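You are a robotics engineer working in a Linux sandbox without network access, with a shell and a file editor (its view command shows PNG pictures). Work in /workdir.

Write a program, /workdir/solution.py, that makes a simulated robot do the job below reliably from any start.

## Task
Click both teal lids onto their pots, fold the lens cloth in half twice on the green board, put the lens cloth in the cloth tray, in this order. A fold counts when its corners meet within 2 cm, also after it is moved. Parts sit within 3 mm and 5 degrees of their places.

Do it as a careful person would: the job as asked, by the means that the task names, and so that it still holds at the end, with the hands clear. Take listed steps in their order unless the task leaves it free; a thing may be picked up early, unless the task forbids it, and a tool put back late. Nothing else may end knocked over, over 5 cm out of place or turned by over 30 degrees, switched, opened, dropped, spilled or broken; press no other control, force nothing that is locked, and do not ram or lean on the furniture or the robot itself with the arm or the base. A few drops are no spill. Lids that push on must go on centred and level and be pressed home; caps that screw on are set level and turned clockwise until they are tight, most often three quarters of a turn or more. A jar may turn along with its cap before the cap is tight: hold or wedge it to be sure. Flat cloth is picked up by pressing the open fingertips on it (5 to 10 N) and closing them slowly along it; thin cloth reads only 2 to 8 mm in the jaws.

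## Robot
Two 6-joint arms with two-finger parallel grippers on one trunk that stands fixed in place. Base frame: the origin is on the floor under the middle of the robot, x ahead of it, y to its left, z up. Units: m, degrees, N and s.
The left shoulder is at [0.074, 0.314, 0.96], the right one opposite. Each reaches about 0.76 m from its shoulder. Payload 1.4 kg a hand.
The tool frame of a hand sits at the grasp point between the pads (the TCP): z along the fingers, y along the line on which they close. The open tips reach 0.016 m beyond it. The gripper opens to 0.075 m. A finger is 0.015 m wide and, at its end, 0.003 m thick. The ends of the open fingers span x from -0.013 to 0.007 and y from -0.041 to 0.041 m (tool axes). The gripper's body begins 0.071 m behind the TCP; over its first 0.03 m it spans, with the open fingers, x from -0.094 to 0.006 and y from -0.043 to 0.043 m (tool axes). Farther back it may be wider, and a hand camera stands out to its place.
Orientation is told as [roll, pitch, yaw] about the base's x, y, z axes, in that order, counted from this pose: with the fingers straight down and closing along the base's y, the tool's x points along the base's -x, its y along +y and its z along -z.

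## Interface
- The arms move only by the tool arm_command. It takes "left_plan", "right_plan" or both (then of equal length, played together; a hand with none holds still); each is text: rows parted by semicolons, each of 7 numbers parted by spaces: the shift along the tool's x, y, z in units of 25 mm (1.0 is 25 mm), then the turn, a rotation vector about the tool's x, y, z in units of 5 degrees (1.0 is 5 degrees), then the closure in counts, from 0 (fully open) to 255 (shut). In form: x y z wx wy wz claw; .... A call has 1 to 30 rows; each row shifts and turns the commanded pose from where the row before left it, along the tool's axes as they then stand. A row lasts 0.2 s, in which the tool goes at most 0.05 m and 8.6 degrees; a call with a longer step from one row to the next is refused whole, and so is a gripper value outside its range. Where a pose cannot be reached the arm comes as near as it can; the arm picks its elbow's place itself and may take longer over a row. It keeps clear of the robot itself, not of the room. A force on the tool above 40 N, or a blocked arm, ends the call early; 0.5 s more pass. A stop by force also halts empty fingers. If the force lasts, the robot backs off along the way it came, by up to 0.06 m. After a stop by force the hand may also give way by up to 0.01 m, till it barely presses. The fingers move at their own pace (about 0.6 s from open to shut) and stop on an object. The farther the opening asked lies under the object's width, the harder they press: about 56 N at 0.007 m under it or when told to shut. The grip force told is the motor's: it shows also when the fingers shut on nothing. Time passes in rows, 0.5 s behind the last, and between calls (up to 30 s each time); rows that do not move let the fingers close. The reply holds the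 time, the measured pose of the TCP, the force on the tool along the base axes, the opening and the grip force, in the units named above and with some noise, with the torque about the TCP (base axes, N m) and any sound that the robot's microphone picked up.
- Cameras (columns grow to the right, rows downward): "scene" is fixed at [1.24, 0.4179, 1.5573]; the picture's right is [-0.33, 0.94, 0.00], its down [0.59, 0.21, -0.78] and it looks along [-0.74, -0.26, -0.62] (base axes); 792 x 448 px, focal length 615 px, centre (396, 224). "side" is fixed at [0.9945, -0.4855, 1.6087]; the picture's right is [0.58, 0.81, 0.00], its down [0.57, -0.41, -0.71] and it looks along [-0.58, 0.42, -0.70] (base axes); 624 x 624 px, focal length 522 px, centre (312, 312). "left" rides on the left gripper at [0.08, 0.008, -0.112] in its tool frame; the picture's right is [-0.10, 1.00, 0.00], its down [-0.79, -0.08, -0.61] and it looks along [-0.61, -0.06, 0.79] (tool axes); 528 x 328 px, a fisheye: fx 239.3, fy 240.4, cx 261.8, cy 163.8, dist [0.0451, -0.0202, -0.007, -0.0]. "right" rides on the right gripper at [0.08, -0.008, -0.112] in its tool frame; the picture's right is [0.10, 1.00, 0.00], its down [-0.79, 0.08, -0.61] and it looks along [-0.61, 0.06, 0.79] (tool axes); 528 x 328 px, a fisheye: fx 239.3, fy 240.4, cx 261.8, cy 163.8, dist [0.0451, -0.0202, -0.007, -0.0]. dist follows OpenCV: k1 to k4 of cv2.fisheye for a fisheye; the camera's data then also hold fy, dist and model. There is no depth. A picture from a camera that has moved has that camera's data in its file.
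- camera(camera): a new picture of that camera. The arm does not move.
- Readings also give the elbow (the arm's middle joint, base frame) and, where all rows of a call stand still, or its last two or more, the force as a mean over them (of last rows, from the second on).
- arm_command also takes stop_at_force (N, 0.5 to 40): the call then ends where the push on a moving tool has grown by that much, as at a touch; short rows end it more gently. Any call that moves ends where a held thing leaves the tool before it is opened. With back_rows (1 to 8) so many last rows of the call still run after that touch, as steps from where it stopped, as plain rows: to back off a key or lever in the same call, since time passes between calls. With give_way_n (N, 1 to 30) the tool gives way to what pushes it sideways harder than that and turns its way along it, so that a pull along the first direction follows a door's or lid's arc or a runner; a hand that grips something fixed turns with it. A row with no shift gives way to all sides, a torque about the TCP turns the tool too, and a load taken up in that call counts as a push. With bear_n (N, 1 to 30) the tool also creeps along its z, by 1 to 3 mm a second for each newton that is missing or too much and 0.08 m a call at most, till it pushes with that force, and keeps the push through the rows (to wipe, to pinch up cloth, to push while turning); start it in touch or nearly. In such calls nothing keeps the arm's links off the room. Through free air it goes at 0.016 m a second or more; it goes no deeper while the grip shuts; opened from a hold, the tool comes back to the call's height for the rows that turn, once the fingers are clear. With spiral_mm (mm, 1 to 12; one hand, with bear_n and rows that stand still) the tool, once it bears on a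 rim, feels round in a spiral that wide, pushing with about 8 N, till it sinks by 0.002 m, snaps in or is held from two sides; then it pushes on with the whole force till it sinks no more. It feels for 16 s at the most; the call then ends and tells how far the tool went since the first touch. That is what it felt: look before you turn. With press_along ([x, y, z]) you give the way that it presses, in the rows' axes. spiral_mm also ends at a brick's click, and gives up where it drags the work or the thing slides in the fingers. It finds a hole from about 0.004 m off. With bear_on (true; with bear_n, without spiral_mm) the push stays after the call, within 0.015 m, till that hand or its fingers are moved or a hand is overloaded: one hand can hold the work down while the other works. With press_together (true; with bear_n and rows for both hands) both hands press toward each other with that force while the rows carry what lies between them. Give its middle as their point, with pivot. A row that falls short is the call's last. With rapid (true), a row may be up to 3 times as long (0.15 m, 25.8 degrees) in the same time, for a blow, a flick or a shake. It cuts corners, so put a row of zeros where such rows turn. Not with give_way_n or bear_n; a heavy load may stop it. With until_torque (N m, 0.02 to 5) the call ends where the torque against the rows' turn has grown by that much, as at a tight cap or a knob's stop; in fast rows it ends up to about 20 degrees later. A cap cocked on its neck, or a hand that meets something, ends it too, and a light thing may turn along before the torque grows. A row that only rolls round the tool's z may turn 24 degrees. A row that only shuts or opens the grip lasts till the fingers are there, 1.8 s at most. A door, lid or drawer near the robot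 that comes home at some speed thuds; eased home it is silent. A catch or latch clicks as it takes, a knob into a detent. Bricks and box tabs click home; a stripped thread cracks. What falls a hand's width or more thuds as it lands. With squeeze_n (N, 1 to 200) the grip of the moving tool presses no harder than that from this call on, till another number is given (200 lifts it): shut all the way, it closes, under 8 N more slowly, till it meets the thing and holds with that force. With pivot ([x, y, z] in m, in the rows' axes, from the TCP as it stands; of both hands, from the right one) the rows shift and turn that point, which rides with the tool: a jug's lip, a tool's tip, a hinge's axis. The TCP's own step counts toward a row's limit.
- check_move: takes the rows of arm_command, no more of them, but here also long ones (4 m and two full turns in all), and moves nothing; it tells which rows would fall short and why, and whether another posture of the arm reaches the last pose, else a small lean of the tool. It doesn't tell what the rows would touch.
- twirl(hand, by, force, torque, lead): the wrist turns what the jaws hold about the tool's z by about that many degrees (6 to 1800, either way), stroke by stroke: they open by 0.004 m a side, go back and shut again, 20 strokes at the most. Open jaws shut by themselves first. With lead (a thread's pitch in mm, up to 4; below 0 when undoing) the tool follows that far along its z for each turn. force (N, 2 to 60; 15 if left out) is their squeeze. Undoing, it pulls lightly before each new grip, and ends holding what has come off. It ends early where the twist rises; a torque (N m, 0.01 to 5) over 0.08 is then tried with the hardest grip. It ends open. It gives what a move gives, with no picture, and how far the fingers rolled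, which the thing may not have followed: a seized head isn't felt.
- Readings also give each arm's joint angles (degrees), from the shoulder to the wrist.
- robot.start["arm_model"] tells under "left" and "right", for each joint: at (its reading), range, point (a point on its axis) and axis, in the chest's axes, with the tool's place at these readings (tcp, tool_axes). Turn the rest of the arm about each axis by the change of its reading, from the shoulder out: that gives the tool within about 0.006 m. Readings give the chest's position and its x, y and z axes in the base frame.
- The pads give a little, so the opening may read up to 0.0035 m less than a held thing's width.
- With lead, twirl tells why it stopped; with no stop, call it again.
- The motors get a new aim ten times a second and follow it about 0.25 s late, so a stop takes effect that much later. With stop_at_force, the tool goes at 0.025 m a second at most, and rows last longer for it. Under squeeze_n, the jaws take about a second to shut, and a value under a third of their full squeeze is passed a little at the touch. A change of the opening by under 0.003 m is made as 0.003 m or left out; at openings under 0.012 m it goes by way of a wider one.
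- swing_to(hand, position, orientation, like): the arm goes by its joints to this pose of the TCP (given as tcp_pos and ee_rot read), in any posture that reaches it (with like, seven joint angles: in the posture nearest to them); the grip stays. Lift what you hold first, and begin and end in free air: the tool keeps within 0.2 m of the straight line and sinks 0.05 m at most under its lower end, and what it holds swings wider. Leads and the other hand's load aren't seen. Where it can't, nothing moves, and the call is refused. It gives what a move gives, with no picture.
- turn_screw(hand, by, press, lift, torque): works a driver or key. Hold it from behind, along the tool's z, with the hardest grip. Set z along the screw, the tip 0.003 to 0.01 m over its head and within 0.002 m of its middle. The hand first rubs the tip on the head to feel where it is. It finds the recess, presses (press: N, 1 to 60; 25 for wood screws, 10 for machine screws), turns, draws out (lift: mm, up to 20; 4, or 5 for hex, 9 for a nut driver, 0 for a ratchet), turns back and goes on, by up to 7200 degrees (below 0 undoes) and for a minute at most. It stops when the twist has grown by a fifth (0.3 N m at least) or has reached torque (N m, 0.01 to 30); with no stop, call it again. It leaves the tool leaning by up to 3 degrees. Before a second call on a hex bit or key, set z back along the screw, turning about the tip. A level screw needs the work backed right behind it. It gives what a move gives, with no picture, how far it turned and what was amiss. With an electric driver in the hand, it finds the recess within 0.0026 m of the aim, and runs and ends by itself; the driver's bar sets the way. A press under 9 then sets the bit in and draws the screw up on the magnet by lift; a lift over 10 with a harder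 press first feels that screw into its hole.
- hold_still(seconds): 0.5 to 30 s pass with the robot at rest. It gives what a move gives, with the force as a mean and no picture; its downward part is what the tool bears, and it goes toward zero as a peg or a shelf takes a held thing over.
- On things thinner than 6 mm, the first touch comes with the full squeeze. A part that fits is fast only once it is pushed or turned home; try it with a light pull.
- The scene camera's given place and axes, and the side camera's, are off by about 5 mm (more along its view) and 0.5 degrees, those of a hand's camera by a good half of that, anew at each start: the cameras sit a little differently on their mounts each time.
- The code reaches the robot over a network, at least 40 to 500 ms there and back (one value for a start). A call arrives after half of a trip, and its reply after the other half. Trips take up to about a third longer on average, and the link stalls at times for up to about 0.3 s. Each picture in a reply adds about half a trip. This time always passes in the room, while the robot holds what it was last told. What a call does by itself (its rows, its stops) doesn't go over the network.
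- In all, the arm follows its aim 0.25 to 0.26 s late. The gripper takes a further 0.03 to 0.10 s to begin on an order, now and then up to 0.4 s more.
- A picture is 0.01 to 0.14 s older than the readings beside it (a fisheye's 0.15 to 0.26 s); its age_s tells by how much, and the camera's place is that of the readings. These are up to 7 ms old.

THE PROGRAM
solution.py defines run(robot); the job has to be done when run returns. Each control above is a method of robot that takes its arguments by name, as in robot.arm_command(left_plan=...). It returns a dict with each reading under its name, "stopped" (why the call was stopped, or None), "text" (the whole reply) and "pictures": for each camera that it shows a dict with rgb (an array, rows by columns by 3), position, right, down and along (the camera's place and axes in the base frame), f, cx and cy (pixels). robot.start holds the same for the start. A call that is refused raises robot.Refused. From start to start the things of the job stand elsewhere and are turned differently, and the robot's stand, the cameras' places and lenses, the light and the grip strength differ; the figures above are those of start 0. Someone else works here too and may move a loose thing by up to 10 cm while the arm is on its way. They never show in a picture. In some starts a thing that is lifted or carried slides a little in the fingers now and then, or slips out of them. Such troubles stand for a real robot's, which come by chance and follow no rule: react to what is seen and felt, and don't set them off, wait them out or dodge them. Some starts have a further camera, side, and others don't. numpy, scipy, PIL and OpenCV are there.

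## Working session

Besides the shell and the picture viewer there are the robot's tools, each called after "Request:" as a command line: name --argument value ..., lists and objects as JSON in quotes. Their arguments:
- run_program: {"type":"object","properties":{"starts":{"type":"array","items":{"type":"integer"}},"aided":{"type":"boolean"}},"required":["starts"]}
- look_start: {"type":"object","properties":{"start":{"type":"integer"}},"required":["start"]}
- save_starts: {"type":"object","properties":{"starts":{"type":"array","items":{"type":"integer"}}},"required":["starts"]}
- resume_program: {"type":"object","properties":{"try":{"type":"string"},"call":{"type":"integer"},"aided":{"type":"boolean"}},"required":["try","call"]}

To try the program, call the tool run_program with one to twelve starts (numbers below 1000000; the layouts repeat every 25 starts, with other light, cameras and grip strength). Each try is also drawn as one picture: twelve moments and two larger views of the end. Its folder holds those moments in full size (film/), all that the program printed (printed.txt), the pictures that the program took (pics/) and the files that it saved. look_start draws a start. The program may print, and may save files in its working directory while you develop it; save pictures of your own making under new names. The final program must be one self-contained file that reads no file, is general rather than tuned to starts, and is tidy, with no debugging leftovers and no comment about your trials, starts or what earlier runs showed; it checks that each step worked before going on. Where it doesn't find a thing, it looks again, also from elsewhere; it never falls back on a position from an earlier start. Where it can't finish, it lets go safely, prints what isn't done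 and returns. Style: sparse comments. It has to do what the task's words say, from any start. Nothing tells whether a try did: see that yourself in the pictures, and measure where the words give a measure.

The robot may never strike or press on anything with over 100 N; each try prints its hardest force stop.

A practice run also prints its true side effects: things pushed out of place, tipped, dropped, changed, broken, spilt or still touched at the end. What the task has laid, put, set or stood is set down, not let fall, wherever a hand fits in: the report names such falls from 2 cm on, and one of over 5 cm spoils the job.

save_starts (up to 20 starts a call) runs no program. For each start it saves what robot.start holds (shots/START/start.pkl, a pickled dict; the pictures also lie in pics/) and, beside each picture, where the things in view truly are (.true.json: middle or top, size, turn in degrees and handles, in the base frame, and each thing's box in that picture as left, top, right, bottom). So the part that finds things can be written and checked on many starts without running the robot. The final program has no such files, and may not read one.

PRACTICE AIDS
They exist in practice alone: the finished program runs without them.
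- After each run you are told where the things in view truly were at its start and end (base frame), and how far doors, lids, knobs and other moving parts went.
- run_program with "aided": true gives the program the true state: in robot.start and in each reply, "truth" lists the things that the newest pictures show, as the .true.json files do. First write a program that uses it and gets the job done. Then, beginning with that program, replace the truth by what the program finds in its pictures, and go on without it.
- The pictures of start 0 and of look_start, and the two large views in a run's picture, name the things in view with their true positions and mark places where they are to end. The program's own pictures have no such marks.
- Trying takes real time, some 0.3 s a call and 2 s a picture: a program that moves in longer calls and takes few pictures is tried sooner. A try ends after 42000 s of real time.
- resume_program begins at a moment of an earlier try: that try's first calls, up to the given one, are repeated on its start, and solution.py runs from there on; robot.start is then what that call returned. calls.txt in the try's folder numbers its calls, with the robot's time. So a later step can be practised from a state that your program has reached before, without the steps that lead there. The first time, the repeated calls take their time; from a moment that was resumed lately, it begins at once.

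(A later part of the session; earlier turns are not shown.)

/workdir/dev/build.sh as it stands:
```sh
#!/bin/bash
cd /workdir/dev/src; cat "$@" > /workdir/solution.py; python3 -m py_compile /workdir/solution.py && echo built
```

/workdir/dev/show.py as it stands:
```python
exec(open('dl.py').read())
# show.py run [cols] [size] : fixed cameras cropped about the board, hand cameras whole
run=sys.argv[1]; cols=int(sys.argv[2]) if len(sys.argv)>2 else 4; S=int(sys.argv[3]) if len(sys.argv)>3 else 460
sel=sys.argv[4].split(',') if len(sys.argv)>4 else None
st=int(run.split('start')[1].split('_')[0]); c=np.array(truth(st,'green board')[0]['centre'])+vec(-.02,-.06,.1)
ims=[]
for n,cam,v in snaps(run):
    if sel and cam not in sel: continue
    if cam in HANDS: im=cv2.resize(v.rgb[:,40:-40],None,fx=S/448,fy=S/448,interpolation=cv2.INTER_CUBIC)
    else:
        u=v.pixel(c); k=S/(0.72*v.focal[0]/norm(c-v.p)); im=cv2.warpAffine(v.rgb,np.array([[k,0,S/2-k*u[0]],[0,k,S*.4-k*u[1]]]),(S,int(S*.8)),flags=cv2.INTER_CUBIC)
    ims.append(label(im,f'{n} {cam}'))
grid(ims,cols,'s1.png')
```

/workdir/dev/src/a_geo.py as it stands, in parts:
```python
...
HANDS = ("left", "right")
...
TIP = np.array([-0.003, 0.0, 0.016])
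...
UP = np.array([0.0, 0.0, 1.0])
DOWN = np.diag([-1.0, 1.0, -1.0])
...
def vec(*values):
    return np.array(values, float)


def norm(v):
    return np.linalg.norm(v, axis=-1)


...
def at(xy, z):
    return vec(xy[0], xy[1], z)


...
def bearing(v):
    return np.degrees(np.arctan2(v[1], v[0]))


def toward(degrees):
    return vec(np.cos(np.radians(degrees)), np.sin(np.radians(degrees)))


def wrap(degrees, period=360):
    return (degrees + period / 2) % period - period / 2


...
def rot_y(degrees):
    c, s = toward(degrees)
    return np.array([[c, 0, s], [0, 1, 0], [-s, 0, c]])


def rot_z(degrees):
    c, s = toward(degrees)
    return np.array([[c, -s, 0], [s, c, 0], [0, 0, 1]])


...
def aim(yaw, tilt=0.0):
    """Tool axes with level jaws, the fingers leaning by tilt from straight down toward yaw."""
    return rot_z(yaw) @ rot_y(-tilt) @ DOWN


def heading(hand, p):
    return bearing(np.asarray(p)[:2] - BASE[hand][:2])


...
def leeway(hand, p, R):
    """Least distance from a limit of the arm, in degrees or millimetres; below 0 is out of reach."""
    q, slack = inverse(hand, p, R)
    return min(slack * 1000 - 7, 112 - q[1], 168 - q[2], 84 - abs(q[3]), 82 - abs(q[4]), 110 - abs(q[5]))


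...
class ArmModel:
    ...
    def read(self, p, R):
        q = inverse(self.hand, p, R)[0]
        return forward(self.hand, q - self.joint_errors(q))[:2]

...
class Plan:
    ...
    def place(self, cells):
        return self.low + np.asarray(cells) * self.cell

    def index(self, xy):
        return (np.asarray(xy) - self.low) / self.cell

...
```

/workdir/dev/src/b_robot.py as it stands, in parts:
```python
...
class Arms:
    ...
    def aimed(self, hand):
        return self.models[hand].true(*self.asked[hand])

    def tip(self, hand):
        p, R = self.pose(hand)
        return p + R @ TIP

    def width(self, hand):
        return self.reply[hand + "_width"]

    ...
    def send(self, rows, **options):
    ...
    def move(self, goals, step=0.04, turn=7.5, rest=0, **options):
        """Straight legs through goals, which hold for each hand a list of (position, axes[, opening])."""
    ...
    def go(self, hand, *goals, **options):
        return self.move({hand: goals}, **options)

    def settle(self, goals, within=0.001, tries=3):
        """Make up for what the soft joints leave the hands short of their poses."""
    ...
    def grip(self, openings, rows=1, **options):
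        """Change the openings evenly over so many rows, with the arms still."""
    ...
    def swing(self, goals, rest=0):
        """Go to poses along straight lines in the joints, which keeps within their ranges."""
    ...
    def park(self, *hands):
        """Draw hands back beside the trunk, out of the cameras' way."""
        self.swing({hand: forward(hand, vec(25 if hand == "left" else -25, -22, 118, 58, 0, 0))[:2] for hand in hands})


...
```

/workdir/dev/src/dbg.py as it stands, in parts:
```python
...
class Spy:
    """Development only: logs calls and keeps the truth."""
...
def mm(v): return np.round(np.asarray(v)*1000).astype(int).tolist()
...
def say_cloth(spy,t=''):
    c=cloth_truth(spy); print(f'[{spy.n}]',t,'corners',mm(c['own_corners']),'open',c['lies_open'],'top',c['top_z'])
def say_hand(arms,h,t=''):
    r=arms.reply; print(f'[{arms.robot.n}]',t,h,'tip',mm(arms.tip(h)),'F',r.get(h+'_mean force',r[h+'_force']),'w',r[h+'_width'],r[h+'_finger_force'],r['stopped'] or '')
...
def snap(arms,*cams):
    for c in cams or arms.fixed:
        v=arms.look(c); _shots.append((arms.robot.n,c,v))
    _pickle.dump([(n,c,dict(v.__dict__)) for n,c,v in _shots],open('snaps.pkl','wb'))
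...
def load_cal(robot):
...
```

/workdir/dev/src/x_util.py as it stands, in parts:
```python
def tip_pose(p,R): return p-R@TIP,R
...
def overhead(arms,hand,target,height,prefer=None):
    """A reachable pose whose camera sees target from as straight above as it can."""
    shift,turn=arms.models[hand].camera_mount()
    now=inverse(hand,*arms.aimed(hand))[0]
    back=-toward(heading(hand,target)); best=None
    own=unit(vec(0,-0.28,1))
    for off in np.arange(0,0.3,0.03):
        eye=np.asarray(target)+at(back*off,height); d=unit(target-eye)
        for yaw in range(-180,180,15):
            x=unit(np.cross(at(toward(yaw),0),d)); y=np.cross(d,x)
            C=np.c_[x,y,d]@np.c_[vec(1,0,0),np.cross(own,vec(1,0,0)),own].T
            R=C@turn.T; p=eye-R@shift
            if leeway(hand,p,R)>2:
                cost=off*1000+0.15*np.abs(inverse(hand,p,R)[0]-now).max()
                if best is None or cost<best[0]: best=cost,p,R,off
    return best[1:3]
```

View /workdir/dev/s1.png

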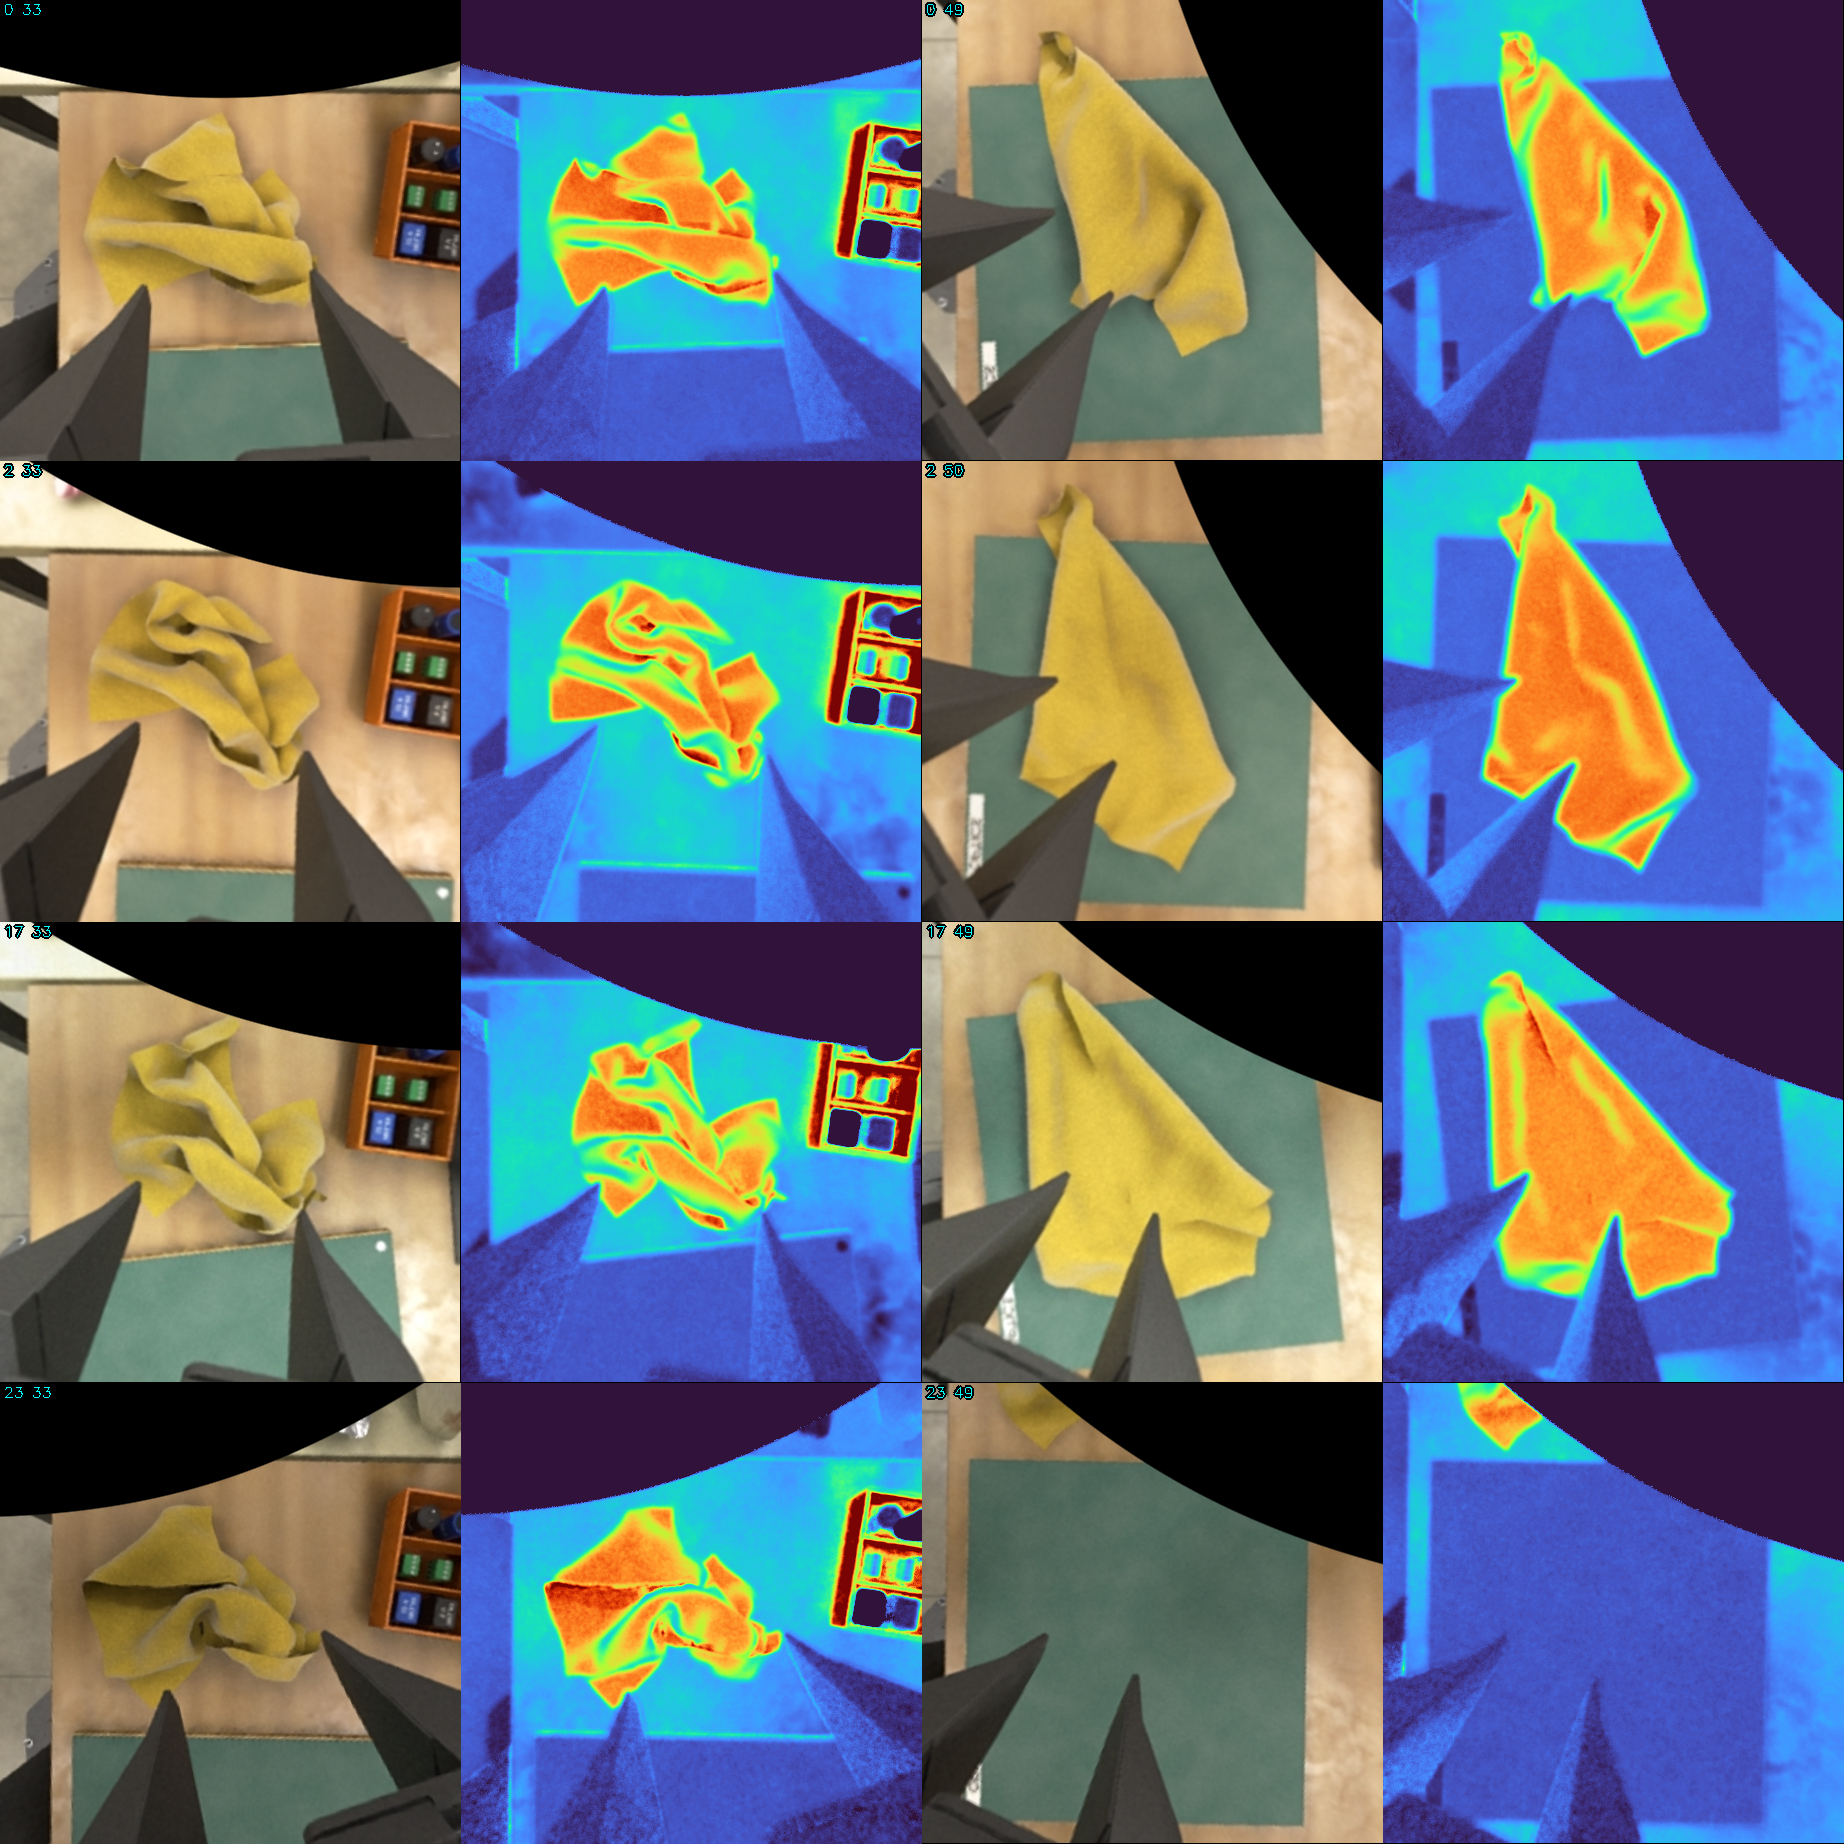

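```bash
cd /workdir/dev; cat >> src/x_util.py <<'E'
def leaning(hand,p,yaw,tilt):
    h=heading(hand,p); return rot_z(h)@rot_y(-tilt)@rot_z(yaw-h)@DOWN
def held(hand,p,yaw,least=0,need=4):
    p=np.asarray(p,float)
    opts=[tip_pose(p,leaning(hand,p,yaw,t)) for t in np.arange(least,100,2.5)]
    lw=[leeway(hand,*o) for o in opts]
    for o,l in zip(opts,lw):
        if l>=need: return o
    print('unreach',hand,p,yaw,max(lw)); return opts[int(np.argmax(lw))]
def pinch2(arms,hand,xy,z,yaw,width=0.04,force=7,rows=8,least=0):
    p,R=held(hand,at(xy,z+.012),yaw,least)
    arms.swing({hand:(*held(hand,at(xy,z+.1),yaw,least),width)})
    arms.go(hand,(p,R),rest=1,step=.03); arms.settle({hand:(p,R)},0.002,2)
    still=np.zeros(3); along=(R.T@-UP).tolist()
    arms.send({hand:[(still,still,width)]*8},bear_n=force,press_along=along)
    arms.grip({hand:0.0},rows,bear_n=force,press_along=along); say_hand(arms,hand,'shut')
    arms.go(hand,(p+vec(0,0,.012),R),rest=1)
def both(arms,mids,half,yaws,direction=90,step=.03,**k):
    g={h:[held(h,np.array(m,float)+at(toward(direction),0)*half*s,yaws[h]) for m in mids] for h,s in(('left',1),('right',-1))}
    return arms.move(g,step=step,**k)
def let_go(arms,hands,width=.035):
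    arms.grip({h:width for h in hands},3)
    arms.move({h:[held(h,arms.tip(h)+vec(0,0,.09),bearing(arms.aimed(h)[1][:,1])-90)] for h in hands},step=.03)
    arms.park(*hands)
def top(arms,board,h='right'):
    snap(arms); arms.swing({h:(*overhead(arms,h,at(board.place((-.02,0.0)),.76),.40),.075)},rest=2); snap(arms,h); arms.park(h)
E
sed -i 's/own=unit(vec(0,-0.28,1))/own=unit(vec(0,-0.38,1))/' src/x_util.py
cat > src/e_d.py <<'E'
def run(robot):
    spy=Spy(robot); arms,board=load_cal(spy); arms.park('right')
    a,b=vec(.45,-.385),vec(.447,-.145)
    pinch2(arms,'right',a,.756,0); pinch2(arms,'left',b,.762,0); snap(arms,'scene')
    Y=dict(left=0,right=0); half=norm(a-b)/2+.005; y=board.centre[1]+.02; x=board.centre[0]-.15
    both(arms,[at((a+b)/2,.85),vec(x,y,1.0),vec(x,y,1.10)],half,Y,rest=5); snap(arms); say_cloth(spy); say_hand(arms,'left'); say_hand(arms,'right')
    both(arms,[vec(x+.13,y,1.08),vec(x+.16,y,1.06),vec(x+.12,y,.97),vec(x+.05,y,.88),vec(x-.03,y,.82),vec(x-.06,y,.79)],half,Y,rest=2); snap(arms); say_cloth(spy)
    let_go(arms,HANDS); top(arms,board); say_cloth(spy)
E
./build.sh a_geo.py b_robot.py dbg.py x_util.py e_d.py
```

```text
built
```

Request:
resume_program --try "008_start17" --call 48 --aided true

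```text
start 17: the program ran to its end; ended at 167 s after 29 calls; force stops 0; side effects: none; picture: runs/009_start17/film.png
truly, at the start (base frame, m): lens pad holder middle [0.617, 0.142, 0.774], turned 6.0 degrees; teal lid middle [0.499, 0.18, 0.756], turned -89.0 degrees; teal lid middle [0.469, 0.089, 0.756], turned -84.0 degrees; lens cloth middle [0.556, -0.477, 0.769], its own corners [[0.655, -0.427, 0.755], [0.643, -0.528, 0.751], [0.567, -0.592, 0.78], [0.479, -0.406, 0.751]], 30% lying open; green board top [0.567, -0.198, 0.762], turned -96.0 degrees; cloth tray top [0.539, 0.358, 0.754], turned -86.0 degrees; cloth tray middle [0.539, 0.358, 0.76], turned -86.0 degrees; green board middle [0.567, -0.198, 0.756], turned -96.0 degrees
truly, at the end (base frame, m): lens pad holder middle [0.617, 0.142, 0.774], turned 6.0 degrees; teal lid middle [0.499, 0.18, 0.756], turned -89.0 degrees; teal lid middle [0.469, 0.089, 0.756], turned -84.0 degrees; lens cloth middle [0.496, -0.302, 0.776], its own corners [[0.587, -0.246, 0.771], [0.515, -0.224, 0.763], [0.498, -0.366, 0.765], [0.349, -0.335, 0.761]], 30% lying open; green board top [0.567, -0.198, 0.762], turned -96.0 degrees; cloth tray top [0.539, 0.358, 0.754], turned -86.0 degrees; cloth tray middle [0.539, 0.358, 0.76], turned -86.0 degrees; green board middle [0.567, -0.198, 0.756], turned -96.0 degrees
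[6] shut right tip [453, -384, 758] F [-0.47, 0.54, 7.23] w 0.0063 18.4 
[13] shut left tip [452, -152, 769] F [-1.85, 2.67, 6.8] w 0.0 39.7 
[18]  corners [[424, -249, 835], [515, -224, 763], [447, -328, 818], [428, -312, 1091]] open 0.16 top 1.1
[18]  left tip [424, -62, 1084] F [-0.51, 0.46, -0.61] w 0.0 40.7 
[18]  right tip [424, -307, 1090] F [-0.28, -0.12, -0.63] w 0.0018 52.4 
[21]  corners [[587, -246, 770], [515, -224, 763], [497, -366, 766], [366, -317, 781]] open 0.28 top 0.803
[29]  corners [[587, -246, 771], [515, -224, 763], [498, -366, 765], [349, -335, 761]] open 0.3 top 0.802
```

```bash
cd /workdir/dev; python3 show.py 009_start17; python3 - <<'E'
import json
for l in open('/workdir/runs/009_start17/log.jsonl'):
    d=json.loads(l)
    if 8<=d['n']<=15 and 'time' in d: print(d['n'],d['time'],d['args'],d['left_tcp_pos'],d['left_ee_rot'],d['left_force'],d['left_width'],d['stopped'],[k for k in d if k.startswith('left') and 'joint' not in k][8:])
E
```

```text
8 121.6 {'left_plan': 19} [0.4402, -0.1341, 0.8734] [-21.2, -17.5, 2.0] [-3.6, 4.0, 0.0] 0.04 None []
9 123.2 {'left_plan': 4} [0.4399, -0.1377, 0.7882] [-17.6, -14.2, 1.2] [-1.3, 1.3, 0.0] 0.04 None []
10 124.3 {'left_plan': 1} [0.4407, -0.1374, 0.7862] [-17.6, -14.2, 1.3] [-1.2, 1.3, 0.7] 0.04 None []
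11 125.3 {'left_plan': 1} [0.4411, -0.1371, 0.7861] [-17.5, -14.1, 1.3] [-2.1, 1.8, 2.4] 0.04 None []
12 127.7 {'left_plan': 8, 'bear_n': 7, 'press_along': [0.2511247878540231, 0.2887610609690963, 0.9238795325112867]} [0.4416, -0.1376, 0.7854] [-17.6, -14.1, 1.3] [-1.9, 2.5, 5.5] 0.04 None []
13 134.5 {'left_plan': 8, 'bear_n': 7, 'press_along': [0.2511247878540231, 0.2887610609690963, 0.9238795325112867]} [0.4459, -0.143, 0.7784] [-19.5, -14.9, 1.5] [-1.8, 3.4, 7.4] 0.0 None []
14 135.8 {'left_plan': 2} [0.4452, -0.1415, 0.7798] [-18.1, -14.8, 1.4] [-1.0, 0.4, 2.0] 0.0 None []
```

View /workdir/dev/s1.png

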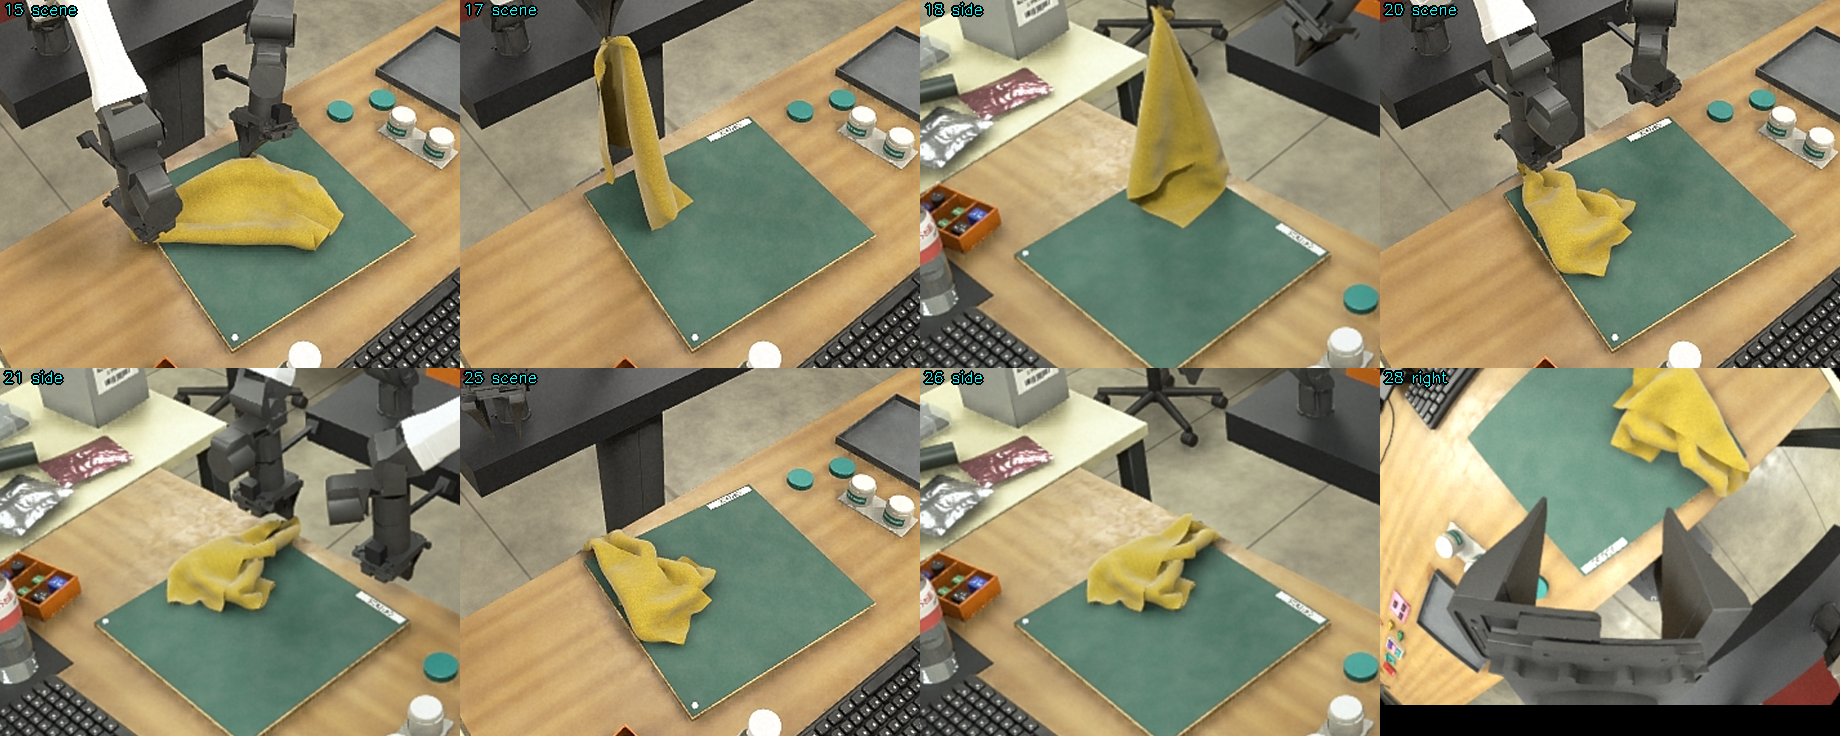

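```bash
cd /workdir/dev; python3 - <<'E'
s=open('src/x_util.py').read()
a=s.index('def pinch2'); b=s.index('def both')
s=s[:a]+'''def level_aim(hand,p,yaw,least=0):
    for dy in (0,10,20,30,40,50,60,70,80,90):
        y=yaw+np.clip(wrap(heading(hand,p)-yaw),-dy,dy)
        for t in np.arange(least,36,2.5):
            if min(leeway(hand,*tip_pose(p+vec(0,0,dz),aim(y,t))) for dz in(0,.03))>1: return aim(y,t)
def pinch2(arms,hand,xy,z,yaw,width=0.04,force=7,rows=4,least=0,lift=.012):
    R=level_aim(hand,at(xy,z),yaw,least); p=at(xy,z+.014)-R@TIP
    arms.swing({hand:(*held(hand,at(xy,z+.1),bearing(R[:,1])-90,least),width)})
    arms.go(hand,(p+vec(0,0,.015),R),(p,R),rest=1,step=.03); arms.settle({hand:(p,R)},0.002,2)
    still=np.zeros(3); along=(R.T@-UP).tolist()
    arms.send({hand:[(still,still,width)]*8},bear_n=force,press_along=along); a=arms.tip(hand)
    arms.grip({hand:0.0},rows,bear_n=force,press_along=along); b=arms.tip(hand); w=arms.width(hand)
    arms.go(hand,(p+vec(0,0,lift),R),rest=1)
    print(f'[{arms.robot.n}] pinch',hand,'yaw',round(bearing(R[:,1])-90),'tilt',round(np.degrees(np.arccos(-R[2,2]))),'press',mm(a-at(xy,z)),'shut',mm(b-at(xy,z)),'w',w,arms.width(hand))
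    return bearing(R[:,1])-90
'''+s[b:]
open('src/x_util.py','w').write(s)
E
cat > src/e_d.py <<'E'
def run(robot):
    spy=Spy(robot); arms,board=load_cal(spy); arms.park('right')
    a,b=vec(.45,-.385),vec(.452,-.150)
    Y=dict(right=pinch2(arms,'right',a,.756,0),left=pinch2(arms,'left',b,.762,-20)); snap(arms,'scene')
    half=norm(a-b)/2+.005; y=board.centre[1]+.02; x=board.centre[0]-.15
    both(arms,[at((a+b)/2,.85),vec(x,y,1.0),vec(x,y,1.10)],half,Y,rest=5); snap(arms); say_cloth(spy); say_hand(arms,'left'); say_hand(arms,'right')
    both(arms,[vec(x+.2,y,1.10),vec(x+.2,y,1.06),vec(x+.16,y,.97),vec(x+.08,y,.88),vec(x+.02,y,.82),vec(x-.02,y,.79)],half,Y,rest=2); snap(arms); say_cloth(spy)
    let_go(arms,HANDS); top(arms,board); say_cloth(spy)
E
./build.sh a_geo.py b_robot.py dbg.py x_util.py e_d.py
```

```text
built
```

Request:
resume_program --try "008_start17" --call 48 --aided true

```text
start 17: the program ran to its end; ended at 162 s after 29 calls; force stops 0; side effects: none; picture: runs/010_start17/film.png
truly, at the start (base frame, m): lens pad holder middle [0.617, 0.142, 0.774], turned 6.0 degrees; teal lid middle [0.499, 0.18, 0.756], turned -89.0 degrees; teal lid middle [0.469, 0.089, 0.756], turned -84.0 degrees; lens cloth middle [0.556, -0.477, 0.769], its own corners [[0.655, -0.427, 0.755], [0.643, -0.528, 0.751], [0.567, -0.592, 0.78], [0.479, -0.406, 0.751]], 30% lying open; green board top [0.567, -0.198, 0.762], turned -96.0 degrees; cloth tray top [0.539, 0.358, 0.754], turned -86.0 degrees; cloth tray middle [0.539, 0.358, 0.76], turned -86.0 degrees; green board middle [0.567, -0.198, 0.756], turned -96.0 degrees
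truly, at the end (base frame, m): lens pad holder middle [0.617, 0.142, 0.774], turned 6.0 degrees; teal lid middle [0.499, 0.18, 0.756], turned -89.0 degrees; teal lid middle [0.469, 0.089, 0.756], turned -84.0 degrees; lens cloth middle [0.541, -0.045, 0.779], its own corners [[0.629, -0.037, 0.764], [0.592, -0.022, 0.77], [0.486, -0.046, 0.773], [0.608, -0.109, 0.776]], 26% lying open; green board top [0.567, -0.198, 0.762], turned -96.0 degrees; cloth tray top [0.539, 0.358, 0.754], turned -86.0 degrees; cloth tray middle [0.539, 0.358, 0.76], turned -86.0 degrees; green board middle [0.567, -0.198, 0.756], turned -96.0 degrees
[7] pinch right yaw 0 tilt 0 press [1, -1, 12] shut [2, 1, 0] w 0.0 0.0
[14] pinch left yaw -20 tilt 30 press [1, -1, 10] shut [4, -3, 9] w 0.002 0.002
[18]  corners [[464, -61, 771], [446, -35, 897], [432, -65, 1015], [422, -130, 864]] open 0.14 top 1.096
[18]  left tip [427, -61, 1079] F [-0.7, 0.57, -1.39] w 0.002 8.9 
[18]  right tip [421, -303, 1097] F [0.45, 0.15, 0.37] w 0.0 38.8 
[21]  corners [[629, -37, 763], [591, -23, 771], [485, -50, 775], [608, -109, 776]] open 0.24 top 0.822
[29]  corners [[629, -37, 764], [592, -22, 770], [486, -46, 773], [608, -109, 776]] open 0.26 top 0.821
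```

```bash
cd /workdir/dev; python3 show.py $(ls ../runs | tail -1)
```

```text
(no output)
```

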